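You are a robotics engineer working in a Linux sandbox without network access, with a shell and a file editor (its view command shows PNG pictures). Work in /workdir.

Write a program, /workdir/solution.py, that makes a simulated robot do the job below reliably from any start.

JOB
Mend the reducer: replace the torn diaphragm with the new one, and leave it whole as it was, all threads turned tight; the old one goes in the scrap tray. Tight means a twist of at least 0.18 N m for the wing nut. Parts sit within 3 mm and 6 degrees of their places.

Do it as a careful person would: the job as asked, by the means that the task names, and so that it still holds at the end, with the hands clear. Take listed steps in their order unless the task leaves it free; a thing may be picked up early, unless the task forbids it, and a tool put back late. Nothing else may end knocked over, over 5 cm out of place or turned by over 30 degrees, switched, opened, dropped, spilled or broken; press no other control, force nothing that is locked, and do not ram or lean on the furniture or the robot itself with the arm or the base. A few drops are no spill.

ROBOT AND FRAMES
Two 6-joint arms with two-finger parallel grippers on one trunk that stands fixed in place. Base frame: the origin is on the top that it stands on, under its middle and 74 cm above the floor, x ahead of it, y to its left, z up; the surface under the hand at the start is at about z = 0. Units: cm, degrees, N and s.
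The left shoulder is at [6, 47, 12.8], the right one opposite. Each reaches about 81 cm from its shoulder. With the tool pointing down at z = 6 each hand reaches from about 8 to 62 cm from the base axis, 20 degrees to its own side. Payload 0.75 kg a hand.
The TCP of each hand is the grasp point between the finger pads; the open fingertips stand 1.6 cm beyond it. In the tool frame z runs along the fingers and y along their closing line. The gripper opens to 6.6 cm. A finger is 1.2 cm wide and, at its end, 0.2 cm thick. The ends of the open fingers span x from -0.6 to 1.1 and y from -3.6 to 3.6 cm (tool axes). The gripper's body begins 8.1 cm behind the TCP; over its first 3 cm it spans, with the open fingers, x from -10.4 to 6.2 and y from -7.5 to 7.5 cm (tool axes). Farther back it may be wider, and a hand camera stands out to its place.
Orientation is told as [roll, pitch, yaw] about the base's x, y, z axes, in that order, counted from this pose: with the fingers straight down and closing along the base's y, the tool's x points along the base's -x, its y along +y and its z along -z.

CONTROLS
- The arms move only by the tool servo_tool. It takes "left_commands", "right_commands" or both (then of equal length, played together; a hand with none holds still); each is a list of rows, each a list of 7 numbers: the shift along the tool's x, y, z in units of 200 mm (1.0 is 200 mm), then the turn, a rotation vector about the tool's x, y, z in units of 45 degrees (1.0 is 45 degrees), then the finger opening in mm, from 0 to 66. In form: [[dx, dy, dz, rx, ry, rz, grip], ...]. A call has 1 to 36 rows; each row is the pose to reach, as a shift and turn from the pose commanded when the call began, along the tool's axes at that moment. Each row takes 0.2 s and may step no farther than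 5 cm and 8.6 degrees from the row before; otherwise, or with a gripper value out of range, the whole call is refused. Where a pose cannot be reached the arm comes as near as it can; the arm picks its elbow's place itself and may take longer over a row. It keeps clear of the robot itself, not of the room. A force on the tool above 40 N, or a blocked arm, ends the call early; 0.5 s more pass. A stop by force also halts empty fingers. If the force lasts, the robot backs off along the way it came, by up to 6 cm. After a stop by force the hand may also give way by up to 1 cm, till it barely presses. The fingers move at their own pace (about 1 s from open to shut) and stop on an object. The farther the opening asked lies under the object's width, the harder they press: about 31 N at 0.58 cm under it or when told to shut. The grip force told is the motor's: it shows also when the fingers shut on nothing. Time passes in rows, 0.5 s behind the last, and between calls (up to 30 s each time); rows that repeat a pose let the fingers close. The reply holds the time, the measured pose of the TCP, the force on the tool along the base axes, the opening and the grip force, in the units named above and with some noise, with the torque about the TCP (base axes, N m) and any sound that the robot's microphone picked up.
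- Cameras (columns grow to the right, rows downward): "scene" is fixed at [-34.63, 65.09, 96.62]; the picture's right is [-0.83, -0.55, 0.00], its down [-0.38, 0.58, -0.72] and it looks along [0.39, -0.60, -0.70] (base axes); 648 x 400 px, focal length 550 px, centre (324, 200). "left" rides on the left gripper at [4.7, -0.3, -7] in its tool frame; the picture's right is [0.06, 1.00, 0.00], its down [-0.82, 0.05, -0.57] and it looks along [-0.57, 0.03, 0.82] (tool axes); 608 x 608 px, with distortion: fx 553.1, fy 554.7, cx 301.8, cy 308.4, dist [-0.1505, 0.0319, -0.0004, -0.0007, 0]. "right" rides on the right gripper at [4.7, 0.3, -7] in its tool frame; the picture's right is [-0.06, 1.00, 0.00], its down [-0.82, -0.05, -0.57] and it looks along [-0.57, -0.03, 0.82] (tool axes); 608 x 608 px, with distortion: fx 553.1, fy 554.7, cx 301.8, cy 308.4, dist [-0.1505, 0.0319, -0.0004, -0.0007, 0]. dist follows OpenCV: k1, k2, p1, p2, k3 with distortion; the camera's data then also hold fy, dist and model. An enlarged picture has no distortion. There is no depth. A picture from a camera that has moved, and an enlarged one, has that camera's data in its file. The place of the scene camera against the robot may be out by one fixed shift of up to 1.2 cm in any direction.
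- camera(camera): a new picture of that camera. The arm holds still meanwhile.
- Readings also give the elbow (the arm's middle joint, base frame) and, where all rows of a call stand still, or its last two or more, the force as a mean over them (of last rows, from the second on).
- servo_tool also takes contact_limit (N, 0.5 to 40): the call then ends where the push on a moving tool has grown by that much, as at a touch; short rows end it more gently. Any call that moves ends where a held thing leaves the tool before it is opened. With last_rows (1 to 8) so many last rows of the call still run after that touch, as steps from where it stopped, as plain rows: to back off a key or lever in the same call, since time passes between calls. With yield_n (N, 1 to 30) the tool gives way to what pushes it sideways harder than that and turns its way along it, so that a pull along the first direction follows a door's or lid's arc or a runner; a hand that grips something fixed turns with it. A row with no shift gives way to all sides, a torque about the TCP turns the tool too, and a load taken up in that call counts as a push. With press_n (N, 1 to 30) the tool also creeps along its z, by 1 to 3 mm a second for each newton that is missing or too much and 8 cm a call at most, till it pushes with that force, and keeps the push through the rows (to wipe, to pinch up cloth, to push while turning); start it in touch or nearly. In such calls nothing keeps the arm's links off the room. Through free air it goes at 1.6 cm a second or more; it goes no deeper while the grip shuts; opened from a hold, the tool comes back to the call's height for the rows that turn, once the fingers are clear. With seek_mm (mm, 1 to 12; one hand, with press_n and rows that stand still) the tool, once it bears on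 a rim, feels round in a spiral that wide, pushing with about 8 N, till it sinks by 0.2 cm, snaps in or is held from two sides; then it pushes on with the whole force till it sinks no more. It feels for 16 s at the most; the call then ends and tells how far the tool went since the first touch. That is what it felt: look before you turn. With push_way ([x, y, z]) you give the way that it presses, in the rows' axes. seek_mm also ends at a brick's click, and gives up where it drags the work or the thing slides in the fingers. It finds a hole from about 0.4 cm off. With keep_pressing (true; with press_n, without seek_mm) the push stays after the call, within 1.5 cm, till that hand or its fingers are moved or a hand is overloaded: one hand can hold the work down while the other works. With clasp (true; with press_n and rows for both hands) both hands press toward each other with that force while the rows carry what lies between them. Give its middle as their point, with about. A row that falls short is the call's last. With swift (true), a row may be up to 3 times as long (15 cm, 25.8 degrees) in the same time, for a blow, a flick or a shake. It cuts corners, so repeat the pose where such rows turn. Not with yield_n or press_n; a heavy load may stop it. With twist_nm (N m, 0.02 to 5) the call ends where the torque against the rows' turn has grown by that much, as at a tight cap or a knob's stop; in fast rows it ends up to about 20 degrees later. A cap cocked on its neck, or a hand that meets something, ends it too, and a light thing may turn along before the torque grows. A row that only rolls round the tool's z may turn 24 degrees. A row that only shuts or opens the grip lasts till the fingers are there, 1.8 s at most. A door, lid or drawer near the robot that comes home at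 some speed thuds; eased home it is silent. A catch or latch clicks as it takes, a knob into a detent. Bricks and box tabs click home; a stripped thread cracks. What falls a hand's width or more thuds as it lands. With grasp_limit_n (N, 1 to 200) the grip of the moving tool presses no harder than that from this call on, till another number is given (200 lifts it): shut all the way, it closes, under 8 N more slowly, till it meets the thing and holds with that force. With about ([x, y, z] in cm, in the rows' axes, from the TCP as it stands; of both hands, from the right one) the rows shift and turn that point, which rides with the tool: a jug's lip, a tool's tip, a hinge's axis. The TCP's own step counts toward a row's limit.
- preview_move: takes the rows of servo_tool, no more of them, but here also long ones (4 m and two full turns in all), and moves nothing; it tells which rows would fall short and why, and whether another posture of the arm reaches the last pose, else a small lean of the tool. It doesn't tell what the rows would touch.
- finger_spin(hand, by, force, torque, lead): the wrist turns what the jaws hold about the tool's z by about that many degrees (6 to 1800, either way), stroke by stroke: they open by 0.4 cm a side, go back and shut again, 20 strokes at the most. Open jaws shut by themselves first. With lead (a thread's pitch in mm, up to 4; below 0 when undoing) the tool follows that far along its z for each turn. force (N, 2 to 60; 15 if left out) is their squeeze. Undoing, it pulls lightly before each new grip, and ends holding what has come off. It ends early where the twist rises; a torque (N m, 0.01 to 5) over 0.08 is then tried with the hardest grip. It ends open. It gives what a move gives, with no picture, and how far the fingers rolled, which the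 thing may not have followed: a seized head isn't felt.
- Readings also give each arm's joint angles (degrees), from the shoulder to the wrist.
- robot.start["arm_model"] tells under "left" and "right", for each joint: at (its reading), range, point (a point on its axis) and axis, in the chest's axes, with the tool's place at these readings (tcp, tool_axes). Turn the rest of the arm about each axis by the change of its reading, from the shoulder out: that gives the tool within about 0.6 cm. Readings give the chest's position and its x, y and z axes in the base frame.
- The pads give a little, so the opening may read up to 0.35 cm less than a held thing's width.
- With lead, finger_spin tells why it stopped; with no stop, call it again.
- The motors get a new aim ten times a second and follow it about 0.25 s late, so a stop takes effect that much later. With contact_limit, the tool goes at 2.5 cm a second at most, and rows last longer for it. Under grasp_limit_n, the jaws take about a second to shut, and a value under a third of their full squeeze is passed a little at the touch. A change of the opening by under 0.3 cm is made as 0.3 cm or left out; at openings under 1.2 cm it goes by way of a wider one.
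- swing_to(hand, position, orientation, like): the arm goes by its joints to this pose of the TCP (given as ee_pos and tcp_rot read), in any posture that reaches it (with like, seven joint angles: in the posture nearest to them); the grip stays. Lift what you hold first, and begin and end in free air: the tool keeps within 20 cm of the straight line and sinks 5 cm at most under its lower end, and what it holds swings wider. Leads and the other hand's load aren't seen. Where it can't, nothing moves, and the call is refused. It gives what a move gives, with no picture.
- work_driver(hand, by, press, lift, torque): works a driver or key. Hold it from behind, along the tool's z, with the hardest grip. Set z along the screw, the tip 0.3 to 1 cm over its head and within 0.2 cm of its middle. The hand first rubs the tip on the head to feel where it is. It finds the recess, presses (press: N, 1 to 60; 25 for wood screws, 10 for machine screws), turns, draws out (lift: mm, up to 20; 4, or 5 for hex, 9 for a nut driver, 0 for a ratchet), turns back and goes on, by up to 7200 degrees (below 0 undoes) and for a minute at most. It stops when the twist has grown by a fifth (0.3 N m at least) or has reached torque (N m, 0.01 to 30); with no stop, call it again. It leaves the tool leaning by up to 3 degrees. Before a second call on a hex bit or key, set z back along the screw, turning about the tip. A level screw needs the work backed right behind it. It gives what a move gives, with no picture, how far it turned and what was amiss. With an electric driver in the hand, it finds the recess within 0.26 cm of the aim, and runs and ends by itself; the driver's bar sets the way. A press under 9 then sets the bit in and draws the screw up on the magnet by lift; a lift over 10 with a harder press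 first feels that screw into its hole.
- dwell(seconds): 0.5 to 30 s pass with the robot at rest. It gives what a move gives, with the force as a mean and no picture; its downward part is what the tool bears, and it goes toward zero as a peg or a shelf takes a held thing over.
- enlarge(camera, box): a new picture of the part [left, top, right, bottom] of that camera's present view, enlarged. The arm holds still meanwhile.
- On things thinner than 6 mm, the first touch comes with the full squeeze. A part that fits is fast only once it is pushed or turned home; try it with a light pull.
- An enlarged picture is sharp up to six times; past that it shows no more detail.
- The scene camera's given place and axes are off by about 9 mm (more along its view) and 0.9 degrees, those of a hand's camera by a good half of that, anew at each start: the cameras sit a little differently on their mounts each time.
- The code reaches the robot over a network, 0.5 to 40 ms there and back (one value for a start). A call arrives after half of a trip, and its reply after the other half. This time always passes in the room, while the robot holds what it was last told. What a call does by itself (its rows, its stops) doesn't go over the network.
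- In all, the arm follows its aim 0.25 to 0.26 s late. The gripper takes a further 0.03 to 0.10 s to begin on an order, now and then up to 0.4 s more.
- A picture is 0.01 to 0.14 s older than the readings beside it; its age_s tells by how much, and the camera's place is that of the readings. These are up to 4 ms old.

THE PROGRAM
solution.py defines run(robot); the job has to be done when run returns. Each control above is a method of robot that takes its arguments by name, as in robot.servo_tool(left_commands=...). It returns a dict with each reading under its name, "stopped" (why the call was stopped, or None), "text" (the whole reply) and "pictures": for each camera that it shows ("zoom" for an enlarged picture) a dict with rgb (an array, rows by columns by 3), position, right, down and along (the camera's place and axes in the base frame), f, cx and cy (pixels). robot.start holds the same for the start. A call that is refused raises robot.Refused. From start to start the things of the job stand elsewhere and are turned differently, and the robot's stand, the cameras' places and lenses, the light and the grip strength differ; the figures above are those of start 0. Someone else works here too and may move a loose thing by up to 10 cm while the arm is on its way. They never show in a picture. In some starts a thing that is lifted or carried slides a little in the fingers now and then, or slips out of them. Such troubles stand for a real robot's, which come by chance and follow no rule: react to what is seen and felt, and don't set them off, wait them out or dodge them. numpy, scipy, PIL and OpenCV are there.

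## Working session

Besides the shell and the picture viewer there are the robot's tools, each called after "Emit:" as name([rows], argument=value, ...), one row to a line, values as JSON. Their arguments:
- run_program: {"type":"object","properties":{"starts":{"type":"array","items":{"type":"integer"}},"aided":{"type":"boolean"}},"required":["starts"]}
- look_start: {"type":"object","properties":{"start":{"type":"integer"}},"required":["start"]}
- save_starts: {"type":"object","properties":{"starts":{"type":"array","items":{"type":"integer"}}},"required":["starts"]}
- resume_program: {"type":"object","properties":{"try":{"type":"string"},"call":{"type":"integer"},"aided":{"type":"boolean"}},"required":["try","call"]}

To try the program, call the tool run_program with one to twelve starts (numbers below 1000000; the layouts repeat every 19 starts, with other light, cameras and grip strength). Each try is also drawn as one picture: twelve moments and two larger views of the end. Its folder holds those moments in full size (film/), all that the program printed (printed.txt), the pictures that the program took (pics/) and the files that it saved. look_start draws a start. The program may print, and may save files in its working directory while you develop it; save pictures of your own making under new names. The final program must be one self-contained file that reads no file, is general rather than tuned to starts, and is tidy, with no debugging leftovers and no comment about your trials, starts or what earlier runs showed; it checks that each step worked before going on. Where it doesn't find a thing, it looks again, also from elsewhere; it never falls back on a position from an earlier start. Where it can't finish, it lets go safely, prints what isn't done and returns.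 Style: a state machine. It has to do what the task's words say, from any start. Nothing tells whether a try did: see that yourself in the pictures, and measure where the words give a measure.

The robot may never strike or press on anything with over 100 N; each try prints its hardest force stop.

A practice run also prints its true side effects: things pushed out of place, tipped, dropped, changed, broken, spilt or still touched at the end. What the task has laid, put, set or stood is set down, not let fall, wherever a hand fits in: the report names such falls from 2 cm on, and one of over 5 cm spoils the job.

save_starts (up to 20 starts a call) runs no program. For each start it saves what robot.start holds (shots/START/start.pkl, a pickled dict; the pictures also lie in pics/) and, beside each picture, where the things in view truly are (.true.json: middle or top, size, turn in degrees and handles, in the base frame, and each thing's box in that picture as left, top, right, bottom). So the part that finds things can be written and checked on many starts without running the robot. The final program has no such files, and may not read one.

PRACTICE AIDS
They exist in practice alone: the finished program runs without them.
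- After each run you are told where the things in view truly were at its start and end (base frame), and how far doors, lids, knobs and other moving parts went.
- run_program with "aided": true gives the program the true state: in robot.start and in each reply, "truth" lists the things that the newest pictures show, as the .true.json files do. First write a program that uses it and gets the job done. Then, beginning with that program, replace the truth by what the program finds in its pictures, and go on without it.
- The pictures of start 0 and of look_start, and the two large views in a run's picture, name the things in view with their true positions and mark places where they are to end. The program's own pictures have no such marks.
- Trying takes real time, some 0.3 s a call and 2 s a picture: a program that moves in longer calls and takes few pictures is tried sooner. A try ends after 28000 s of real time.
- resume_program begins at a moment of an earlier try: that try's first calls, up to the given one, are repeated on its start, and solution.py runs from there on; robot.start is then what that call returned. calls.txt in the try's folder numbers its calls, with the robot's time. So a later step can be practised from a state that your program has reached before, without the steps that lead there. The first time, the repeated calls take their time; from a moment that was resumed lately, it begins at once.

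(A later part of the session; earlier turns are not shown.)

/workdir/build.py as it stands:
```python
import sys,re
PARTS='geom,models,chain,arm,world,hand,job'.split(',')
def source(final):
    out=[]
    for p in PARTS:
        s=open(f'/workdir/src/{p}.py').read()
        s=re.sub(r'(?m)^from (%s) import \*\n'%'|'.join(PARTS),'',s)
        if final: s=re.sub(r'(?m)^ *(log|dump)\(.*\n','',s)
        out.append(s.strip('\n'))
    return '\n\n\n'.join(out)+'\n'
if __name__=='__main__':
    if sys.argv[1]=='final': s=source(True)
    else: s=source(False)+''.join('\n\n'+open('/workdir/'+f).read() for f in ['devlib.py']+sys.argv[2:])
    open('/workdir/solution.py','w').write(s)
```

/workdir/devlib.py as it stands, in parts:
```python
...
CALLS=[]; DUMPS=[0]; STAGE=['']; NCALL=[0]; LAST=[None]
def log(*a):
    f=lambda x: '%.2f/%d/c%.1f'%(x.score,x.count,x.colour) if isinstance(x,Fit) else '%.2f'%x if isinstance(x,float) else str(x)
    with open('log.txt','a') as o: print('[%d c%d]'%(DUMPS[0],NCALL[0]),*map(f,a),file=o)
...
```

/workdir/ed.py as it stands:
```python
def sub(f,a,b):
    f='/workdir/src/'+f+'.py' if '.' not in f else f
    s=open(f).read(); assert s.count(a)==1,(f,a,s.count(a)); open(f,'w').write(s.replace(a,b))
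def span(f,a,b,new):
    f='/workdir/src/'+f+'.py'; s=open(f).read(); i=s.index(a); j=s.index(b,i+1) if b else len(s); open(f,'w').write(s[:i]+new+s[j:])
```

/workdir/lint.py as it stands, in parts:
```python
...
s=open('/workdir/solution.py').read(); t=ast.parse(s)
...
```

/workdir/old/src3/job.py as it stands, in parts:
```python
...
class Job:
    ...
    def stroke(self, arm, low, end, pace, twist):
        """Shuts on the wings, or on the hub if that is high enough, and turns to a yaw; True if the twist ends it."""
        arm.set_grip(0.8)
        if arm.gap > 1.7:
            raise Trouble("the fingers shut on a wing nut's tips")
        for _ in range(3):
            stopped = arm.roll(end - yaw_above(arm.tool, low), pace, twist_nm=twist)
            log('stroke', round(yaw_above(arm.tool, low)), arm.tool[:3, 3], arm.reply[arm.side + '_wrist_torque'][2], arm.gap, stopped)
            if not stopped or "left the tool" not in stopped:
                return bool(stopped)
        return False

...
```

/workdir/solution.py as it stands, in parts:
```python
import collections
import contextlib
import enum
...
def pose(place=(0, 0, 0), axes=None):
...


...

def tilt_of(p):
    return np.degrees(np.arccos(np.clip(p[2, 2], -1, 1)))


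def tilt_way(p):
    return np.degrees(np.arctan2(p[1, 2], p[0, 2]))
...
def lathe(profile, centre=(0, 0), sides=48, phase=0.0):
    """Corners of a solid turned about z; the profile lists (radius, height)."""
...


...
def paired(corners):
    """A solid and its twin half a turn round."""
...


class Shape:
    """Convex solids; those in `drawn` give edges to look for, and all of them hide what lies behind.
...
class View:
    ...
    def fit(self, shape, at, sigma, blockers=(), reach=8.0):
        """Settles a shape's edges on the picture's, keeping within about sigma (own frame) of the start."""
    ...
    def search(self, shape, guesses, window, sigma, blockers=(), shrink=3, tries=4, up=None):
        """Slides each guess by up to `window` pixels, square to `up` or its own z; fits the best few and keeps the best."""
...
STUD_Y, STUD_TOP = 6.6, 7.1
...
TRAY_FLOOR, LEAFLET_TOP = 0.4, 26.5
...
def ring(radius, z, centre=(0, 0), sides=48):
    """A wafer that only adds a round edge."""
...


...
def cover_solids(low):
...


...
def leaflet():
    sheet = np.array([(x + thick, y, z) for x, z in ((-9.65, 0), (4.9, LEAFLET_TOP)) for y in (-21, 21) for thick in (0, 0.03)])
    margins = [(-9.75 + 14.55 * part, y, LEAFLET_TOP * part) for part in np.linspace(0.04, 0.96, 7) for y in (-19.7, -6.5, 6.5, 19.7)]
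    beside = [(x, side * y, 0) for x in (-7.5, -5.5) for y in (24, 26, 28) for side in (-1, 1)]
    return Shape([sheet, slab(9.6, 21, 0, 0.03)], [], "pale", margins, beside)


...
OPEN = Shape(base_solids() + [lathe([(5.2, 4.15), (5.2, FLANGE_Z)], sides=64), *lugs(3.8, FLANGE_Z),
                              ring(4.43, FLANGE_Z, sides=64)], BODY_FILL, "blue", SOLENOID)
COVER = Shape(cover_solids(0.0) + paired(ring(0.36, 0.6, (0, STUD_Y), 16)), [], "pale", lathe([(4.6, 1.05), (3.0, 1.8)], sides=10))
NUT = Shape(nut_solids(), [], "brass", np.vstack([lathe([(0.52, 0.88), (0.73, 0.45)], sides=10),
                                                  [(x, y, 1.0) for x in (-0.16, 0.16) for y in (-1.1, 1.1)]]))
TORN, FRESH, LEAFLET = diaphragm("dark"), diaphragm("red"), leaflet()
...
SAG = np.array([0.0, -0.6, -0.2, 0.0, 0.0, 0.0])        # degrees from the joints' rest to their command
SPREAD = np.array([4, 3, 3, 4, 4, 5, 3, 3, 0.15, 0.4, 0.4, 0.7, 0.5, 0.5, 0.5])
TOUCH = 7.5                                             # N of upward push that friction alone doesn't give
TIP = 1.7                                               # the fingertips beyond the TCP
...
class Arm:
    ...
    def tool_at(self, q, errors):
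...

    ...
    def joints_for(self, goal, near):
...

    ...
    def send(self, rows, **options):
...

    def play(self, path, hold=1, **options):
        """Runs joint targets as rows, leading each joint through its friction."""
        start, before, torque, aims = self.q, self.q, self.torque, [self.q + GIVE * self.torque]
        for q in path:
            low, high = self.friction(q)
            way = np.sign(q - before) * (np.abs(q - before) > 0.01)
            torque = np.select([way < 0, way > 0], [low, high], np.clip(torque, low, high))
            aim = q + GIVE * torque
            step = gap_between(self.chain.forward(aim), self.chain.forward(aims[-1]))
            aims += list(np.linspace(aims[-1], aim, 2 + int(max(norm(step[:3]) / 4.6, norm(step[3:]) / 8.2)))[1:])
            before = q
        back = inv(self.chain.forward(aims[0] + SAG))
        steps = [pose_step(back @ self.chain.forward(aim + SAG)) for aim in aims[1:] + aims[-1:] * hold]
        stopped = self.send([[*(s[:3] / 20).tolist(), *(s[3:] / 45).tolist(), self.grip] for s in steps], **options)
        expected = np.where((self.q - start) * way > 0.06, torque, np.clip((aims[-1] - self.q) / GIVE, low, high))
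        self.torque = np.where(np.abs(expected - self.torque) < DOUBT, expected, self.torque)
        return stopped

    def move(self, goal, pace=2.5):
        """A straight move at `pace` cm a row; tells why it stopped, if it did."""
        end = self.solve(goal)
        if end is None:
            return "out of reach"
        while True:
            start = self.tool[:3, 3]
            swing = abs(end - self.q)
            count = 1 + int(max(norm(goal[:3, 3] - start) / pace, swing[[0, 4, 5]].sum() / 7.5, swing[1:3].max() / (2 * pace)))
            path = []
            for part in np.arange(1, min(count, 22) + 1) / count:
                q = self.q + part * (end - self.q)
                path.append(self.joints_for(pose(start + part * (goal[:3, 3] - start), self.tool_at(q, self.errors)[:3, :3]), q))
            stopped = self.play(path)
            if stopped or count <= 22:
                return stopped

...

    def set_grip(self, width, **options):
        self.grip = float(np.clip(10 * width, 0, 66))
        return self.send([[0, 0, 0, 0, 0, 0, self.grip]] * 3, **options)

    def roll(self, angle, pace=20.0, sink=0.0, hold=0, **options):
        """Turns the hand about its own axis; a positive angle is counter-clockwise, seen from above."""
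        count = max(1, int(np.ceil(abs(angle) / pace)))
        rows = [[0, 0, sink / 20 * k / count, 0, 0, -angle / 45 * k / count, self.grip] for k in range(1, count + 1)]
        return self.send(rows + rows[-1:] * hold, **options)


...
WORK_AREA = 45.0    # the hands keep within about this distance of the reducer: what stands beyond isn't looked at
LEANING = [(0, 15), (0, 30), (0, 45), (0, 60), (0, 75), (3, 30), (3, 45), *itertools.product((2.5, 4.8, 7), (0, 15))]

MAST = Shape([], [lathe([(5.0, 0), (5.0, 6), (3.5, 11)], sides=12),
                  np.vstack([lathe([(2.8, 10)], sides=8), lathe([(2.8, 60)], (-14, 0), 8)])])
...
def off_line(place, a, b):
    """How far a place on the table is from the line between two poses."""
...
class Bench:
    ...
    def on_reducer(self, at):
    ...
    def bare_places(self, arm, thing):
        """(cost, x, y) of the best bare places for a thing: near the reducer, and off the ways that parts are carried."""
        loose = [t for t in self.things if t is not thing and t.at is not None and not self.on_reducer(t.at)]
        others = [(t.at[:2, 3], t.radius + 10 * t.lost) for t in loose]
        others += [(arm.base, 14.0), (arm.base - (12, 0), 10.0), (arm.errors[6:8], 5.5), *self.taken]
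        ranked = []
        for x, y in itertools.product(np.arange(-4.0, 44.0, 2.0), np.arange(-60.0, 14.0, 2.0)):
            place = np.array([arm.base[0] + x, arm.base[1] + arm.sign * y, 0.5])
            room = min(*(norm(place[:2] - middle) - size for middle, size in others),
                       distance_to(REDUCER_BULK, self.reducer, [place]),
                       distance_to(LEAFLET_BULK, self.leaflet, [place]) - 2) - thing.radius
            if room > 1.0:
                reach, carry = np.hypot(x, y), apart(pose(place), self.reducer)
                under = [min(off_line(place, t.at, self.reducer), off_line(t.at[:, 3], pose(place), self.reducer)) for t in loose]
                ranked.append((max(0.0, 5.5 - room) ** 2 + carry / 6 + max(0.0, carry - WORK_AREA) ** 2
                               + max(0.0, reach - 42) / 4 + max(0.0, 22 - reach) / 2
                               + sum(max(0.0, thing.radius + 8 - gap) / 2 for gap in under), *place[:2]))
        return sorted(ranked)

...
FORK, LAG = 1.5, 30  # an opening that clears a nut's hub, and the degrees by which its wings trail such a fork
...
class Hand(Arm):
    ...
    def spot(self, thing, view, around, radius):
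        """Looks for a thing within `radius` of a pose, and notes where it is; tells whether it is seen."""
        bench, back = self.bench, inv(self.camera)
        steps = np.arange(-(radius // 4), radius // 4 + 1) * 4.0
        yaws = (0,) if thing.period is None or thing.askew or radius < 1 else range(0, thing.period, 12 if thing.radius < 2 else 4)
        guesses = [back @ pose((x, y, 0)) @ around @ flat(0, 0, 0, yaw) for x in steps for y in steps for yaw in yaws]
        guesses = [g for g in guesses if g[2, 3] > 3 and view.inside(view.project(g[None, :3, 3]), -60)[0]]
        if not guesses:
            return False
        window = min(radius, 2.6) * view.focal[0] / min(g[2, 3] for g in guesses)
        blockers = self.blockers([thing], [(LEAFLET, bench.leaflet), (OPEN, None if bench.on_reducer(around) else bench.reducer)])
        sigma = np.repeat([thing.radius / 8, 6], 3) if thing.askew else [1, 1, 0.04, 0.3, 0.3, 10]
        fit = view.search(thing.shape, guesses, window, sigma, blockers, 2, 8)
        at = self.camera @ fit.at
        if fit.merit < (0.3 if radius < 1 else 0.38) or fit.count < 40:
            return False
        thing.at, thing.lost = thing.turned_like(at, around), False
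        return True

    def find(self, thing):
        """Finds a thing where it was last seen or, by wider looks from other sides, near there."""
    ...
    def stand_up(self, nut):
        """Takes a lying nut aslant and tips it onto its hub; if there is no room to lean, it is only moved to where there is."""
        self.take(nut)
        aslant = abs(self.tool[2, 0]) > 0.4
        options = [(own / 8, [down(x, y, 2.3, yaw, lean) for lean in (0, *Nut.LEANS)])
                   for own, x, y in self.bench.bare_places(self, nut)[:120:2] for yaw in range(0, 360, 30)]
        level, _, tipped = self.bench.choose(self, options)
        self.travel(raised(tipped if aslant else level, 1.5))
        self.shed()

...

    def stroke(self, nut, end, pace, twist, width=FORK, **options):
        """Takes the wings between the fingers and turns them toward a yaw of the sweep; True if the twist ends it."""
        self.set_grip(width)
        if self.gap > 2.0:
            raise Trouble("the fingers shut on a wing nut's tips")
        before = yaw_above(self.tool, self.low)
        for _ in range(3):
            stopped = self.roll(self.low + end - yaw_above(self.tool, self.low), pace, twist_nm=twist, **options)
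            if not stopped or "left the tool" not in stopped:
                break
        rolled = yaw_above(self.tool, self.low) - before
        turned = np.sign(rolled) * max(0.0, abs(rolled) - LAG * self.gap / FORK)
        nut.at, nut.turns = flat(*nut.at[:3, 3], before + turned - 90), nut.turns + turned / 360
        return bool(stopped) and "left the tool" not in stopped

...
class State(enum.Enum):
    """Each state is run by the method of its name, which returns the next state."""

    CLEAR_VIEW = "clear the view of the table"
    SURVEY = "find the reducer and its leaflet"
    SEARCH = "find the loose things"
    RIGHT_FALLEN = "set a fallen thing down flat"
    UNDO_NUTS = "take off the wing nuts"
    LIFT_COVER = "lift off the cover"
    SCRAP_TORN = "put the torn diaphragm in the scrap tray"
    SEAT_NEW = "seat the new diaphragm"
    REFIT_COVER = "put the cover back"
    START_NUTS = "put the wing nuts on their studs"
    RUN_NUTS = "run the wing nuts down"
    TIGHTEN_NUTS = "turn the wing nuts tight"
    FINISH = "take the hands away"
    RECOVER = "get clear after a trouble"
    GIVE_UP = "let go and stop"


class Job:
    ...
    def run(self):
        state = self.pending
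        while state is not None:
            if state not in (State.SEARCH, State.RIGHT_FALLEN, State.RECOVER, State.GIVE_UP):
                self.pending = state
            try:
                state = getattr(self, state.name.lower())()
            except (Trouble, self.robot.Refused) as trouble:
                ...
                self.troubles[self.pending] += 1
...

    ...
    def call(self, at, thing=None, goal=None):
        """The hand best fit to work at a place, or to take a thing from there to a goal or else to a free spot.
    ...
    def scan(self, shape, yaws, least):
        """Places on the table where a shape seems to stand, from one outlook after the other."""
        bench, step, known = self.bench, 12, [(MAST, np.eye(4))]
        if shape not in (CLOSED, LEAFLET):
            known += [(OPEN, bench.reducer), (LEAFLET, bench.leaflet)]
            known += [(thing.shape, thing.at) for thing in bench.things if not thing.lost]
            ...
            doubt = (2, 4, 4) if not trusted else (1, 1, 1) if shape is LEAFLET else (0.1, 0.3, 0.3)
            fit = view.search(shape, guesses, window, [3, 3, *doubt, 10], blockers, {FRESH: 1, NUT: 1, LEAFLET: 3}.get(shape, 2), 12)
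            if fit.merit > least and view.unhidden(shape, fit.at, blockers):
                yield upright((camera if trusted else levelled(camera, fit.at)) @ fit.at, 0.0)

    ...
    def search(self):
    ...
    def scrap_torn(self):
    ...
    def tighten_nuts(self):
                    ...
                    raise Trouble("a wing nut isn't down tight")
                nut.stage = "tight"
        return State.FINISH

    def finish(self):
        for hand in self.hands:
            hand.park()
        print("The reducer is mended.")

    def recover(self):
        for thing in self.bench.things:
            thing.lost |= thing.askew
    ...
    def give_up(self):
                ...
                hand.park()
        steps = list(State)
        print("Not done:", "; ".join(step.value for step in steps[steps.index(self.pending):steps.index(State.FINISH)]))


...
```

```bash
cd /workdir && python3 - <<'EOF'
from ed import *
sub('geom','''def tilt_of(p):
    return np.degrees(np.arccos(np.clip(p[2, 2], -1, 1)))


''','')
sub('devlib.py','''def log(*a):''','''def tilt_of(p): return np.degrees(np.arccos(np.clip(p[2,2],-1,1)))
def log(*a):''')
sub('geom','''import collections
''','''"""Mends the reducer: wing nuts and cover off, torn diaphragm to the scrap tray, new one in, cover on, nuts tight.

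Things are found by fitting the edges of their shapes to the pictures. Each arm first learns from views of the
reducer how its readings are off, and measures again in its hand camera before every grasp and every fit.
The state machine that leads through the job is the class Job, at the end. Units are cm, degrees, N and N m.
"""

import collections
''')
sub('arm','''    def set_grip(self, width, **options):''','''    def set_grip(self, width):''')
sub('arm','''        return self.send([[0, 0, 0, 0, 0, 0, self.grip]] * 3, **options)''','''        self.send([[0, 0, 0, 0, 0, 0, self.grip]] * 3)''')
sub('arm','pace=20.0, sink=0.0, hold=0,','pace=20.0, hold=0,')
sub('arm','[[0, 0, sink / 20 * k / count, 0, 0, -angle','[[0, 0, 0, 0, 0, -angle')
sub('arm','''SPREAD = np.array([4, 3, 3, 4, 4, 5, 3, 3, 0.15, 0.4, 0.4, 0.7, 0.5, 0.5, 0.5])
''','''SPREAD = np.array([4, 3, 3, 4, 4, 5,                    # how far the joints' readings may be off,
                   3, 3, 0.15,                          # the place of the arm's base,
                   0.4, 0.4, 0.7, 0.5, 0.5, 0.5])       # and the camera's seat on the hand
''')
sub('arm','''    def play(self, path, hold=1, **options):''','''    def play(self, path):''')
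sub('arm','aims[1:] + aims[-1:] * hold]','aims[1:] + aims[-1:]]')
sub('arm','self.grip] for s in steps], **options)','self.grip] for s in steps])')
sub('hand','width=FORK, **options):','width=FORK):')
sub('hand','twist_nm=twist, **options)','twist_nm=twist)')
sub('world','''LEANING = [''','''
# How a round part may lie after a fall: the height of its lowest point and its tilt.
LEANING = [''')
sub('world','''MAST = Shape(''','''# Coarse bodies to keep clear of, and the corners of a hand in its tool's frame.
MAST = Shape(''')
sub('job','''    SEARCH = "find the loose things"
    RIGHT_FALLEN = "set a fallen thing down flat"
''','')
sub('job','''    FINISH = "take the hands away"
    RECOVER = "get clear after a trouble"
    GIVE_UP = "let go and stop"
''','''    CHECK_SCRAP = "see that the torn diaphragm still lies in the tray"
    FINISH = "take the hands away"

    SEARCH = "find the loose things"
    RIGHT_FALLEN = "set a fallen thing down flat"
    RECOVER = "get clear after a trouble"
    GIVE_UP = "let go and stop"


STEPS = list(State)[:list(State).index(State.FINISH) + 1]       # the job's own steps; the other states serve them
''')
sub('job','''            if state not in (State.SEARCH, State.RIGHT_FALLEN, State.RECOVER, State.GIVE_UP):''','''            if state in STEPS:''')
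sub('job','''        steps = list(State)
        print("Not done:", "; ".join(step.value for step in steps[steps.index(self.pending):steps.index(State.FINISH)]))
''','''        print("Not done:", "; ".join(step.value for step in STEPS[STEPS.index(self.pending):]))
''')
sub('job','''                nut.stage = "tight"
        return State.FINISH
''','''                nut.stage = "tight"
        return State.CHECK_SCRAP

    def check_scrap(self):
        hand = self.call(self.bench.tray.at)
        hand.find(self.bench.tray)
        hand.find(self.bench.torn)
        self.scrap_torn()
        return State.FINISH
''')
sub('job','''            fit = view.search(shape, guesses, window, [3, 3, *doubt, 10], blockers, {FRESH: 1, NUT: 1, LEAFLET: 3}.get(shape, 2), 12)
''','''            fit = view.search(shape, guesses, window, [3, 3, *doubt, 10], blockers, shrink, 12)
''')
sub('job','''        bench, step, known = self.bench, 12, [(MAST, np.eye(4))]
''','''        bench, step, known = self.bench, 12, [(MAST, np.eye(4))]
        shrink = {FRESH: 1, NUT: 1, LEAFLET: 3}.get(shape, 2)
''')
sub('models','''    margins = [(-9.75 + 14.55 * part, y, LEAFLET_TOP * part) for part in np.linspace(0.04, 0.96, 7) for y in (-19.7, -6.5, 6.5, 19.7)]
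''','''    margins = [(-9.75 + 14.55 * part, y, LEAFLET_TOP * part)
               for part in np.linspace(0.04, 0.96, 7) for y in (-19.7, -6.5, 6.5, 19.7)]
''')
sub('models','''COVER = Shape(cover_solids(0.0) + paired(ring(0.36, 0.6, (0, STUD_Y), 16)), [], "pale", lathe([(4.6, 1.05), (3.0, 1.8)], sides=10))
''','''COVER = Shape(cover_solids(0.0) + paired(ring(0.36, 0.6, (0, STUD_Y), 16)), [], "pale",
              lathe([(4.6, 1.05), (3.0, 1.8)], sides=10))
''')
sub('arm','''                path.append(self.joints_for(pose(start + part * (goal[:3, 3] - start), self.tool_at(q, self.errors)[:3, :3]), q))
''','''                place = start + part * (goal[:3, 3] - start)
                path.append(self.joints_for(pose(place, self.tool_at(q, self.errors)[:3, :3]), q))
''')
sub('world','''                under = [min(off_line(place, t.at, self.reducer), off_line(t.at[:, 3], pose(place), self.reducer)) for t in loose]
''','''                under = [min(off_line(place, t.at, self.reducer), off_line(t.at[:, 3], pose(place), self.reducer))
                         for t in loose]
''')
sub('hand','''        yaws = (0,) if thing.period is None or thing.askew or radius < 1 else range(0, thing.period, 12 if thing.radius < 2 else 4)
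''','''        any_yaw = thing.period is not None and not thing.askew and radius >= 1
        yaws = range(0, thing.period, 12 if thing.radius < 2 else 4) if any_yaw else (0,)
''')
sub('hand','''        blockers = self.blockers([thing], [(LEAFLET, bench.leaflet), (OPEN, None if bench.on_reducer(around) else bench.reducer)])
''','''        reducer = None if bench.on_reducer(around) else bench.reducer
        blockers = self.blockers([thing], [(LEAFLET, bench.leaflet), (OPEN, reducer)])
''')
sub('hand','''        """Takes a lying nut aslant and tips it onto its hub; if there is no room to lean, it is only moved to where there is."""''',
 '''        """Takes a lying nut aslant and tips it onto its hub; with no room to lean, it is only moved to a freer place."""''')
EOF
python3 build.py final && python3 lint.py && python3 -c "import solution; print([s.name for s in solution.STEPS])" && grep -n "play(" solution.py && sed -n '/the job, as a state machine/,$p' solution.py
```

```text
unused arg plain at
unused def clear_view
unused def survey
unused def right_fallen
unused def undo_nuts
unused def lift_cover
unused def seat_new
unused def refit_cover
unused def start_nuts
unused def run_nuts
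unused def tighten_nuts
unused def check_scrap
unused def finish
unused def recover
unused def give_up
long []
[]
['CLEAR_VIEW', 'SURVEY', 'UNDO_NUTS', 'LIFT_COVER', 'SCRAP_TORN', 'SEAT_NEW', 'REFIT_COVER', 'START_NUTS', 'RUN_NUTS', 'TIGHTEN_NUTS', 'CHECK_SCRAP', 'FINISH']
613:    def play(self, path):
645:            stopped = self.play(path)
654:        return self.play([self.q + change])
665:                self.play([self.q + 0.85 * (self.joints_for(goal, self.q) - self.q)])
# ---------------------------------------------------------------- the job, as a state machine


class State(enum.Enum):
    """Each state is run by the method of its name, which returns the next state."""

    CLEAR_VIEW = "clear the view of the table"
    SURVEY = "find the reducer and its leaflet"
    UNDO_NUTS = "take off the wing nuts"
    LIFT_COVER = "lift off the cover"
    SCRAP_TORN = "put the torn diaphragm in the scrap tray"
    SEAT_NEW = "seat the new diaphragm"
    REFIT_COVER = "put the cover back"
    START_NUTS = "put the wing nuts on their studs"
    RUN_NUTS = "run the wing nuts down"
    TIGHTEN_NUTS = "turn the wing nuts tight"
    CHECK_SCRAP = "see that the torn diaphragm still lies in the tray"
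    FINISH = "take the hands away"

    SEARCH = "find the loose things"
    RIGHT_FALLEN = "set a fallen thing down flat"
    RECOVER = "get clear after a trouble"
    GIVE_UP = "let go and stop"


STEPS = list(State)[:list(State).index(State.FINISH) + 1]       # the job's own steps; the other states serve them


class Job:
    TRIES = 6       # troubles that one state may meet

    def __init__(self, robot):
        self.robot, self.bench = robot, Bench()
        self.hands = [Hand(robot, side, self.bench) for side in ("left", "right")]
        self.pending = State.CLEAR_VIEW         # the step to go on with after a recovery or a search
        self.troubles = collections.Counter()

    def run(self):
        state = self.pending
        while state is not None:
            if state in STEPS:
                self.pending = state
            try:
                state = getattr(self, state.name.lower())()
            except (Trouble, self.robot.Refused) as trouble:
                print(f"Trouble in the step '{state.value}': {trouble}")
                self.troubles[self.pending] += 1
                state = State.RECOVER if self.troubles[self.pending] <= self.TRIES else State.GIVE_UP

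    # -- helpers

    def call(self, at, thing=None, goal=None):
        """The hand best fit to work at a place, or to take a thing from there to a goal or else to a free spot.

        The other one gets out of the way."""
        def effort(hand):
            reach = norm(at[:2, 3] - hand.base) - 2 * hand.sign
            if thing is None:
                return reach
            try:
                hand.plan_grasp(thing, goal)
                return reach + (2 * apart(self.bench.free_spot(hand, thing), at) if goal is None else 0.0)
            except Trouble:
                return np.inf

        chosen, other = sorted(self.hands, key=effort)
        other.park()
        return chosen

    def outlooks(self):
        """Pictures of the table, each with its camera's pose, whether that pose can be trusted, and what blocks the view.

        First comes the scene, with the arms in two postures, and then what the hands see from high up."""
        for reach in (36, 20):
            for hand in self.hands:
                hand.park(reach=reach)
            scene = View(self.robot.camera(camera="scene")["pictures"]["scene"])
            yield scene, scene.told, True, []
        for look, hand in itertools.product((105, 70, 140), self.hands):
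            hand.park(look)
            yield hand.look(), hand.camera, hand.calibrated, [(fingers(hand.gap), inv(hand.mount))]

    def scan(self, shape, yaws, least):
        """Places on the table where a shape seems to stand, from one outlook after the other."""
        bench, step, known = self.bench, 12, [(MAST, np.eye(4))]
        shrink = {FRESH: 1, NUT: 1, LEAFLET: 3}.get(shape, 2)
        if shape not in (CLOSED, LEAFLET):
            known += [(OPEN, bench.reducer), (LEAFLET, bench.leaflet)]
            known += [(thing.shape, thing.at) for thing in bench.things if not thing.lost]
        for view, camera, trusted, blockers in self.outlooks():
            back = inv(camera)
            blockers += [(other, back @ at) for other, at in known]
            guesses = [back @ flat(x, y, 0, yaw) for x in range(0, 66, step) for y in range(-48, 49, step) for yaw in yaws]
            guesses = [g for g in guesses if g[2, 3] > 20 and view.inside(view.project(g[None, :3, 3]), -20)[0]]
            window = 0.65 * step * view.focal[0] / min(g[2, 3] for g in guesses)
            guesses = [g for g in guesses if view.unhidden(shape, g, blockers)]
            doubt = (2, 4, 4) if not trusted else (1, 1, 1) if shape is LEAFLET else (0.1, 0.3, 0.3)
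            fit = view.search(shape, guesses, window, [3, 3, *doubt, 10], blockers, shrink, 12)
            if fit.merit > least and view.unhidden(shape, fit.at, blockers):
                yield upright((camera if trusted else levelled(camera, fit.at)) @ fit.at, 0.0)

    def locate(self, thing):
        """Looks for a lost thing: standing near its last place, askew there, and then all over the table."""
        last = thing.at
        near = [(at, Hand.find) for at in self.bench.resting_places(thing)]
        if near and thing.rests:
            near.append((last, Hand.find_askew))
        afar = ((at, Hand.find) for at in self.scan(thing.shape, range(0, thing.period or 1, 15), 0.33))
        for at, find in itertools.chain(near, afar):
            thing.at = flat(*at[:3, 3], yaw_of(at if last is None else last))
            with contextlib.suppress(Trouble):
                find(self.call(thing.at), thing)
                return True
        thing.at, thing.askew = last, False
        return False

    # -- the states

    def clear_view(self):
        for hand in self.hands:
            hand.withdraw()
            hand.park()
        return State.SURVEY

    def survey(self):
        bench = self.bench
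        for at in self.scan(CLOSED, range(0, 360, 15), 0.33):
            bench.place_reducer(at)
            bench.leaflet = next(self.scan(LEAFLET, range(-48, 49, 8), 0.5), None)
            if bench.leaflet is None:
                raise Trouble("the leaflet isn't found")
            if all(hand.learn_errors() for hand in self.hands):
                self.pending = State.UNDO_NUTS
                return State.SEARCH
        raise Trouble("the reducer isn't made out")

    def search(self):
        bench = self.bench
        for thing in bench.things:
            if thing.lost and not self.locate(thing):
                raise Trouble(f"the {thing.name} isn't found anywhere")
            if thing.askew and thing is bench.torn and bench.in_tray(thing):
                thing.askew = False
            if thing.askew:
                return State.RIGHT_FALLEN
        return self.pending

    def right_fallen(self):
        thing = next(thing for thing in self.bench.things if thing.askew)
        hand = self.call(thing.at, thing)
        if thing not in self.bench.nuts:
            hand.take(thing)
            hand.put_aside()
            return State.SEARCH
        hand.stand_up(thing)
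        if not self.locate(thing) or thing.askew:
            raise Trouble("a wing nut doesn't stand yet")
        return State.SEARCH

    def undo_nuts(self):
        bench = self.bench
        for nut in bench.nuts:
            if nut.stage == "fast" and bench.on_reducer(nut.at):
                hand = self.call(bench.reducer @ nut.stud)
                hand.undo(nut)
                hand.put_aside()
            nut.stage = "off"
        return State.LIFT_COVER

    def lift_cover(self):
        bench, cover = self.bench, self.bench.cover
        if bench.on_reducer(cover.at):
            hand = self.call(cover.at, cover)
            hand.take(cover)
            hand.put_aside()
        return State.SCRAP_TORN

    def scrap_torn(self):
        bench, torn = self.bench, self.bench.torn
        if not bench.in_tray(torn):
            hand = self.call(bench.tray.at, torn, raised(bench.tray.at, TRAY_FLOOR))
            hand.find(bench.tray)
            floor = upright(bench.tray.at, TRAY_FLOOR)
            hand.take(torn, floor)
            hand.set_down(floor, hand.bearing(floor[:, 3]))
            hand.find(bench.tray)
            hand.find(torn)
        if not bench.in_tray(torn):
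            raise Trouble("the torn diaphragm doesn't lie in the tray")
        return State.SEAT_NEW

    def put_in_place(self, thing, entry):
        """Takes a thing to its seat on the reducer, and sees that it sits there."""
        goal = self.bench.reducer @ thing.seat
        hand = self.call(thing.at, thing, goal)
        hand.take(thing, goal)
        hand.fit_on(entry, None if thing.period else hand.bearing(goal[:, 3]))
        hand.release()
        if not hand.sits(thing):
            raise Trouble(f"the {thing.name} doesn't sit in its place")

    def seat_new(self):
        self.put_in_place(self.bench.fresh, FLANGE_Z + 0.1)
        return State.REFIT_COVER

    def refit_cover(self):
        bench = self.bench
        if self.troubles[State.REFIT_COVER] and bench.opened and not self.call(bench.reducer).sits(bench.fresh):
            self.pending = State.SEAT_NEW
            raise Trouble("the new diaphragm has been pushed off its seat")
        self.put_in_place(bench.cover, STUD_TOP)
        return State.START_NUTS

    def start_nuts(self):
        for nut in self.bench.nuts:
            if nut.stage == "off":
                hand = self.call(nut.at, nut, self.bench.reducer @ nut.seat)
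                hand.take(nut)
                hand.fit_on(STUD_TOP, hand.sweep_start(nut) + SWEEP - 30)
                hand.release()
                nut.stage, nut.turns = "started", THREAD_TURNS
                return State.RUN_NUTS
        return State.TIGHTEN_NUTS

    def run_nuts(self):
        for nut in self.bench.nuts:
            if nut.stage == "started":
                hand = self.call(nut.at)
                hand.run_down(nut)
                hand.read_nut(nut)
                if nut.at[2, 3] > LUG_TOP + (0.25 if nut.turns > 1.5 else 0.45):
                    nut.turns = THREAD_TURNS - 1
                    hand.undo(nut)
                    nut.stage = "off"
                    raise Trouble("a wing nut binds on its way down")
                nut.stage = "down"
        return State.START_NUTS

    def tighten_nuts(self):
        for nut in reversed(self.bench.nuts):
            if nut.stage == "down":
                if not self.call(nut.at).tighten(nut):
                    nut.stage, self.pending = "started", State.RUN_NUTS
                    raise Trouble("a wing nut isn't down tight")
                nut.stage = "tight"
        return State.CHECK_SCRAP

    def check_scrap(self):
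        hand = self.call(self.bench.tray.at)
        hand.find(self.bench.tray)
        hand.find(self.bench.torn)
        self.scrap_torn()
        return State.FINISH

    def finish(self):
        for hand in self.hands:
            hand.park()
        print("The reducer is mended.")

    def recover(self):
        for thing in self.bench.things:
            thing.lost |= thing.askew
        for hand in self.hands:
            if hand.held is not None:
                hand.put_aside()
            elif hand.tool[2, 3] < 12:
                hand.release(min(hand.gap + 1.0, 6.6))
        return self.pending if self.pending in (State.CLEAR_VIEW, State.SURVEY) else State.SEARCH

    def give_up(self):
        for hand in self.hands:
            for let_go in (hand.put_aside, hand.shed):
                with contextlib.suppress(Trouble, self.robot.Refused):
                    if hand.held is not None:
                        let_go()
            with contextlib.suppress(Trouble, self.robot.Refused):
                hand.park()
        print("Not done:", "; ".join(step.value for step in STEPS[STEPS.index(self.pending):]))


def run(robot):
    Job(robot).run()
```

Emit:
run_program(starts=[287,288,289,290,291,292,293,294,295,296,297,298])

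```text
start 287: the program ran to its end; ended at 1219 s after 679 calls; force stops 0; side effects: none; picture: runs/050_start287/film.png
truly, at the start (base frame, cm): new diaphragm middle [11.2, 28.2, 1.1], turned -34.0 degrees; reducer cover middle [19.5, 9.0, 7.1], turned -90.0 degrees; wing nut middle [19.5, 15.6, 6.5], turned -90.0 degrees; wing nut middle [19.5, 2.4, 6.5], turned -90.0 degrees; scrap top [19.5, -22.0, 0.4], turned -90.0 degrees; leaflet middle [51.9, 8.1, 13.3], turned -95.0 degrees; scrap tray middle [19.5, -22.0, 1.4], turned -90.0 degrees
truly, at the end (base frame, cm): reducer cover middle [19.5, 9.0, 7.1], turned -90.0 degrees; wing nut middle [19.5, 15.6, 6.5], turned 152.0 degrees; wing nut middle [19.5, 2.4, 6.5], turned -42.0 degrees; torn diaphragm middle [19.7, -22.0, 1.5], turned -123.0 degrees; scrap top [19.5, -21.9, 0.4], turned -90.0 degrees; lid middle [57.0, 68.0, 23.6], turned -100.0 degrees; scrap tray middle [19.5, -21.9, 1.4], turned -90.0 degrees; white spirit bottle middle [57.0, 68.0, 12.2], turned -100.0 degrees
Trouble in the step 'put the cover back': the cover is no longer where it was
The reducer is mended.

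start 288: the program ran to its end; ended at 1223 s after 665 calls; force stops 0; side effects: none; picture: runs/050_start288/film.png
truly, at the start (base frame, cm): new diaphragm middle [14.4, 30.1, 1.1], turned -72.0 degrees; reducer cover middle [19.5, 4.0, 7.1], turned -90.0 degrees; wing nut middle [19.5, 10.6, 6.5], turned -90.0 degrees; wing nut middle [19.5, -2.6, 6.5], turned -90.0 degrees; scrap top [19.5, -27.0, 0.4], turned -90.0 degrees; leaflet middle [46.3, -5.3, 13.3], turned -110.0 degrees; scrap tray middle [19.5, -27.0, 1.4], turned -90.0 degrees
truly, at the end (base frame, cm): reducer cover middle [19.6, 4.1, 7.1], turned -90.0 degrees; wing nut middle [19.5, 10.6, 6.5], turned 120.0 degrees; wing nut middle [19.5, -2.6, 6.5], turned -94.0 degrees; torn diaphragm middle [19.5, -27.0, 1.5], turned -139.0 degrees; scrap top [19.5, -27.0, 0.4], turned -90.0 degrees; scrap tray middle [19.5, -27.0, 1.4], turned -90.0 degrees; white spirit bottle middle [57.0, 63.0, 12.2], turned -100.0 degrees
The reducer is mended.

start 289: the program ran to its end; ended at 1216 s after 693 calls; force stops 0; side effects: none; picture: runs/050_start289/film.png
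truly, at the start (base frame, cm): new diaphragm middle [11.9, 25.6, 1.1], turned -103.0 degrees; reducer cover middle [29.5, 9.0, 7.1], turned -90.0 degrees; wing nut middle [29.5, 15.6, 6.5], turned -90.0 degrees; wing nut middle [29.5, 2.4, 6.5], turned -90.0 degrees; scrap top [29.5, -22.0, 0.4], turned -90.0 degrees; leaflet middle [51.6, 3.3, 13.3], turned -99.0 degrees; scrap tray middle [29.5, -22.0, 1.4], turned -90.0 degrees
truly, at the end (base frame, cm): reducer cover middle [29.4, 9.1, 7.1], turned -90.0 degrees; wing nut middle [29.5, 15.6, 6.5], turned -166.0 degrees; wing nut middle [29.5, 2.4, 6.5], turned 135.0 degrees; torn diaphragm middle [29.6, -21.7, 1.5], turned -110.0 degrees; scrap top [29.5, -22.0, 0.4], turned -90.0 degrees; scrap tray middle [29.5, -22.0, 1.4], turned -90.0 degrees
Trouble in the step 'lift off the cover': the cover slipped out of the fingers
The reducer is mended.

start 290: the program ran to its end; ended at 1202 s after 662 calls; force stops 0; side effects: none; picture: runs/050_start290/film.png
truly, at the start (base frame, cm): new diaphragm middle [23.4, 15.8, 1.1], turned -150.0 degrees; reducer cover middle [24.5, -6.0, 7.1], turned -90.0 degrees; wing nut middle [24.5, 0.6, 6.5], turned -90.0 degrees; wing nut middle [24.5, -12.6, 6.5], turned -90.0 degrees; scrap top [24.5, -37.0, 0.4], turned -90.0 degrees; scrap tray middle [24.5, -37.0, 1.4], turned -90.0 degrees; leaflet middle [52.2, -2.9, 13.3], turned -76.0 degrees
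truly, at the end (base frame, cm): reducer cover middle [24.5, -6.0, 7.1], turned -89.0 degrees; wing nut middle [24.5, 0.6, 6.5], turned 168.0 degrees; wing nut middle [24.5, -12.6, 6.5], turned -113.0 degrees; torn diaphragm middle [24.5, -37.0, 1.5], turned -67.0 degrees; scrap top [24.5, -37.0, 0.4], turned -90.0 degrees; scrap tray middle [24.5, -37.0, 1.4], turned -90.0 degrees; white spirit bottle middle [62.0, 53.0, 12.2], turned -100.0 degrees
Trouble in the step 'put the wing nuts on their studs': the wing nut is no longer where it was
The reducer is mended.

start 291: the program ran to its end; ended at 1267 s after 706 calls; force stops 1, the hardest at 51 N; side effects: none; picture: runs/050_start291/film.png
truly, at the start (base frame, cm): new diaphragm middle [15.1, 29.3, 1.1], turned -70.0 degrees; reducer cover middle [14.5, 9.0, 7.1], turned -90.0 degrees; wing nut middle [14.5, 15.6, 6.5], turned -90.0 degrees; wing nut middle [14.5, 2.4, 6.5], turned -90.0 degrees; scrap top [14.5, -22.0, 0.4], turned -90.0 degrees; leaflet middle [35.1, 20.7, 13.3], turned -90.0 degrees; white spirit bottle middle [52.0, 68.0, 12.2], turned -100.0 degrees; scrap tray middle [14.5, -22.0, 1.4], turned -90.0 degrees
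truly, at the end (base frame, cm): reducer cover middle [14.6, 8.9, 7.1], turned -90.0 degrees; wing nut middle [14.5, 15.6, 6.5], turned -24.0 degrees; wing nut middle [14.5, 2.4, 6.5], turned -160.0 degrees; torn diaphragm middle [14.5, -21.6, 1.5], turned -132.0 degrees; scrap top [14.5, -21.8, 0.4], turned -90.0 degrees; leaflet middle [35.1, 20.7, 13.3], turned -90.0 degrees; white spirit bottle middle [52.0, 68.0, 12.2], turned -100.0 degrees; scrap tray middle [14.5, -21.8, 1.4], turned -90.0 degrees
Trouble in the step 'run the wing nuts down': the left hand: stopped in row 5 (left hand): the force on the tool passed its limit at 51 N (the readings are from after the stop); the commanded pose is now the measured one
The reducer is mended.

start 292: the program ran to its end; ended at 1268 s after 697 calls; force stops 0; side effects: none; picture: runs/050_start292/film.png
truly, at the start (base frame, cm): new diaphragm middle [15.2, 23.0, 1.1], turned 162.0 degrees; reducer cover middle [14.5, 4.0, 7.1], turned -90.0 degrees; wing nut middle [14.5, 10.6, 6.5], turned -90.0 degrees; wing nut middle [14.5, -2.6, 6.5], turned -90.0 degrees; scrap top [14.5, -27.0, 0.4], turned -90.0 degrees; leaflet middle [46.3, 9.2, 13.3], turned -96.0 degrees; scrap tray middle [14.5, -27.0, 1.4], turned -90.0 degrees; lid middle [52.0, 63.0, 23.6], turned -100.0 degrees; white spirit bottle middle [52.0, 63.0, 12.2], turned -100.0 degrees
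truly, at the end (base frame, cm): reducer cover middle [14.4, 4.1, 7.1], turned -90.0 degrees; wing nut middle [14.5, 10.6, 6.5], turned -6.0 degrees; wing nut middle [14.5, -2.6, 6.5], turned -124.0 degrees; torn diaphragm middle [14.5, -26.8, 1.5], turned -134.0 degrees; scrap top [14.5, -27.0, 0.4], turned -90.0 degrees; lid middle [52.0, 63.0, 23.6], turned -100.0 degrees; white spirit bottle middle [52.0, 63.0, 12.2], turned -100.0 degrees; scrap tray middle [14.5, -27.0, 1.4], turned -90.0 degrees
The reducer is mended.

start 293: the program ran to its end; ended at 1220 s after 672 calls; force stops 0; side effects: none; picture: runs/050_start293/film.png
truly, at the start (base frame, cm): new diaphragm middle [25.6, 22.1, 1.1], turned 0.0 degrees; reducer cover middle [19.5, -1.0, 7.1], turned -90.0 degrees; wing nut middle [19.5, 5.6, 6.5], turned -90.0 degrees; wing nut middle [19.5, -7.6, 6.5], turned -90.0 degrees; scrap top [19.5, -32.0, 0.4], turned -90.0 degrees; leaflet middle [45.0, -0.7, 13.3], turned -92.0 degrees; scrap tray middle [19.5, -32.0, 1.4], turned -90.0 degrees
truly, at the end (base frame, cm): reducer cover middle [19.4, -1.0, 7.1], turned -90.0 degrees; wing nut middle [19.5, 5.6, 6.5], turned 155.0 degrees; wing nut middle [19.5, -7.6, 6.5], turned -41.0 degrees; torn diaphragm middle [19.5, -32.0, 1.5], turned -56.0 degrees; scrap top [19.5, -32.0, 0.4], turned -90.0 degrees; scrap tray middle [19.5, -32.0, 1.4], turned -90.0 degrees
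The reducer is mended.

start 294: the program ran to its end; ended at 1232 s after 666 calls; force stops 1, the hardest at 40 N; side effects: none; picture: runs/050_start294/film.png
truly, at the start (base frame, cm): new diaphragm middle [7.3, 22.7, 1.1], turned 133.0 degrees; reducer cover middle [19.5, 4.0, 7.1], turned -90.0 degrees; wing nut middle [19.5, 10.6, 6.5], turned -90.0 degrees; wing nut middle [19.5, -2.6, 6.5], turned -90.0 degrees; scrap top [19.5, -27.0, 0.4], turned -90.0 degrees; leaflet middle [38.3, -5.7, 13.3], turned -91.0 degrees; scrap tray middle [19.5, -27.0, 1.4], turned -90.0 degrees
truly, at the end (base frame, cm): reducer cover middle [19.5, 3.9, 7.1], turned -90.0 degrees; wing nut middle [19.5, 10.6, 6.5], turned 177.0 degrees; wing nut middle [19.5, -2.6, 6.5], turned -97.0 degrees; torn diaphragm middle [19.4, -27.3, 1.5], turned -139.0 degrees; scrap top [19.5, -27.0, 0.4], turned -90.0 degrees; scrap tray middle [19.5, -27.0, 1.4], turned -90.0 degrees
The reducer is mended.

start 295: the program ran to its end; ended at 1250 s after 692 calls; force stops 0; side effects: none; picture: runs/050_start295/film.png
truly, at the start (base frame, cm): new diaphragm middle [6.6, 29.2, 1.1], turned -64.0 degrees; reducer cover middle [24.5, 4.0, 7.1], turned -90.0 degrees; wing nut middle [24.5, 10.6, 6.5], turned -90.0 degrees; wing nut middle [24.5, -2.6, 6.5], turned -90.0 degrees; scrap top [24.5, -27.0, 0.4], turned -90.0 degrees; leaflet middle [50.2, 12.3, 13.3], turned -85.0 degrees; scrap tray middle [24.5, -27.0, 1.4], turned -90.0 degrees
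truly, at the end (base frame, cm): reducer cover middle [24.6, 4.0, 7.1], turned -90.0 degrees; wing nut middle [24.5, 10.6, 6.5], turned 154.0 degrees; wing nut middle [24.5, -2.6, 6.5], turned -61.0 degrees; torn diaphragm middle [24.6, -26.8, 1.5], turned -143.0 degrees; scrap top [24.6, -26.9, 0.4], turned -90.0 degrees; scrap tray middle [24.6, -26.9, 1.4], turned -90.0 degrees; white spirit bottle middle [62.0, 63.0, 12.2], turned -100.0 degrees
The reducer is mended.

start 296: the program ran to its end; ended at 1245 s after 670 calls; force stops 1, the hardest at 47 N; side effects: none; picture: runs/050_start296/film.png
truly, at the start (base frame, cm): new diaphragm middle [24.8, 20.5, 1.1], turned 86.0 degrees; reducer cover middle [14.5, 4.0, 7.1], turned -90.0 degrees; wing nut middle [14.5, 10.6, 6.5], turned -90.0 degrees; wing nut middle [14.5, -2.6, 6.5], turned -90.0 degrees; scrap top [14.5, -27.0, 0.4], turned -90.0 degrees; leaflet middle [46.7, 5.8, 13.3], turned -84.0 degrees; scrap tray middle [14.5, -27.0, 1.4], turned -90.0 degrees
truly, at the end (base frame, cm): reducer cover middle [14.5, 4.1, 7.1], turned -89.0 degrees; wing nut middle [14.5, 10.6, 6.5], turned -38.0 degrees; wing nut middle [14.5, -2.6, 6.5], turned -135.0 degrees; torn diaphragm middle [14.4, -26.8, 1.5], turned -136.0 degrees; scrap top [14.5, -27.0, 0.4], turned -90.0 degrees; scrap tray middle [14.5, -27.0, 1.4], turned -90.0 degrees
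The reducer is mended.

start 297: the program ran to its end; ended at 831 s after 437 calls; force stops 6, the hardest at 75 N; side effects: none; picture: runs/050_start297/film.png
truly, at the start (base frame, cm): new diaphragm middle [13.7, 29.5, 1.1], turned 57.0 degrees; reducer cover middle [14.5, 14.0, 7.1], turned -90.0 degrees; wing nut middle [14.5, 20.6, 6.5], turned -90.0 degrees; wing nut middle [14.5, 7.4, 6.5], turned -90.0 degrees; scrap top [14.5, -17.0, 0.4], turned -90.0 degrees; scrap tray middle [14.5, -17.0, 1.4], turned -90.0 degrees
truly, at the end (base frame, cm): new diaphragm middle [14.5, 14.0, 5.7], turned 81.0 degrees; reducer cover middle [53.1, 38.0, 2.1], turned -100.0 degrees; wing nut middle [1.4, 23.2, 0.9], turned -96.0 degrees; wing nut middle [29.4, 35.7, 0.9], turned 20.0 degrees; torn diaphragm middle [14.5, -17.0, 1.5], turned -96.0 degrees; scrap top [14.5, -17.0, 0.4], turned -90.0 degrees; white spirit bottle middle [52.0, 73.0, 12.2], turned -100.0 degrees; scrap tray middle [14.5, -17.0, 1.4], turned -90.0 degrees
Trouble in the step 'seat the new diaphragm': the new diaphragm slipped out of the fingers
Trouble in the step 'put the cover back': the cover is no longer where it was
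Trouble in the step 'put the cover back': the left hand: stopped in row 7 (left hand): the force on the tool passed its limit at 75 N (the readings are from after the stop); the commanded pose is now the measured one
Trouble in the step 'put the cover back': the left hand: stopped in row 5 (left hand): the force on the tool passed its limit at 66 N (the readings are from after the stop); the commanded pose is now the measured one
Trouble in the step 'put the cover back': the left hand: stopped in row 5 (left hand): the force on the tool passed its limit at 59 N (the readings are from after the stop); the commanded pose is now the measured one
Trouble in the step 'put the cover back': the left hand: stopped in row 5 (left hand): the force on the tool passed its limit at 61 N (the readings are from after the stop); the commanded pose is now the measured one
Trouble in the step 'put the cover back': the left hand: stopped in row 5 (left hand): the force on the tool passed its limit at 62 N (the readings are from after the stop); the commanded pose is now the measured one
Trouble in the step 'put the cover back': the left hand: stopped in row 5 (left hand): the force on the tool passed its limit at 72 N (the readings are from after the stop); the commanded pose is now the measured one
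Not done: put the cover back; put the wing nuts on their studs; run the wing nuts down; turn the wing nuts tight; see that the torn diaphragm still lies in the tray; take the hands away

start 298: the program ran to its end; ended at 1575 s after 890 calls; force stops 1, the hardest at 40 N; side effects: none; picture: runs/050_start298/film.png
truly, at the start (base frame, cm): new diaphragm middle [27.4, 20.2, 1.1], turned -111.0 degrees; reducer cover middle [14.5, 14.0, 7.1], turned -90.0 degrees; wing nut middle [14.5, 20.6, 6.5], turned -90.0 degrees; wing nut middle [14.5, 7.4, 6.5], turned -90.0 degrees; scrap top [14.5, -17.0, 0.4], turned -90.0 degrees; leaflet middle [46.0, 5.6, 13.3], turned -94.0 degrees; scrap tray middle [14.5, -17.0, 1.4], turned -90.0 degrees
truly, at the end (base frame, cm): reducer cover middle [14.4, 14.0, 7.1], turned -90.0 degrees; wing nut middle [14.5, 20.6, 6.5], turned 4.0 degrees; wing nut middle [14.5, 7.4, 6.5], turned -27.0 degrees; torn diaphragm middle [14.4, -16.9, 1.5], turned -112.0 degrees; scrap top [14.5, -17.0, 0.4], turned -90.0 degrees; scrap tray middle [14.5, -17.0, 1.4], turned -90.0 degrees
Trouble in the step 'run the wing nuts down': a wing nut binds on its way down
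The reducer is mended.
```

```bash
cd /workdir && ls runs/050_start291 && head -c 900 runs/050_start291/calls.txt && for s in 291 294 296 297 298; do echo "== $s"; grep -n -i -E "force|limit" runs/050_start$s/calls.txt | cut -c1-260 | head -8; done
```

```text
calls.txt
film
film.png
pics
printed.txt
solution.py
1 1.8 s servo_tool
2 6.5 s servo_tool
3 8.7 s servo_tool
4 12.4 s servo_tool
5 14.6 s servo_tool
6 16.7 s servo_tool
7 16.8 s camera
8 22.0 s camera
9 26.1 s servo_tool
10 26.2 s camera
11 31.8 s servo_tool
12 33.1 s servo_tool
13 33.2 s camera
14 36.2 s servo_tool
15 36.3 s camera
16 39.9 s servo_tool
17 39.9 s camera
18 44.8 s servo_tool
19 44.8 s camera
20 50.5 s servo_tool
21 50.6 s camera
22 56.4 s servo_tool
23 58.4 s servo_tool
24 58.4 s camera
25 62.9 s servo_tool
26 62.9 s camera
27 68.7 s servo_tool
28 71.4 s servo_tool
29 73.5 s servo_tool
30 73.6 s camera
31 79.3 s servo_tool
32 80.8 s servo_tool
33 80.8 s camera
34 84.3 s servo_tool
35 84.3 s camera
36 87.2 s servo_tool
37 87.2 s camera
38 91.1 s servo_tool
39 91.1 s camera
40 95.0 s servo_tool
41 95.1 s camera
42 99.5 s servo_tool
43 99.5 s camera
44 102.6 s servo_tool
45 102.7 s camera
46 108.5 s servo_tool
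47 111.1 s serv== 291
== 294
== 296
== 297
== 298
```

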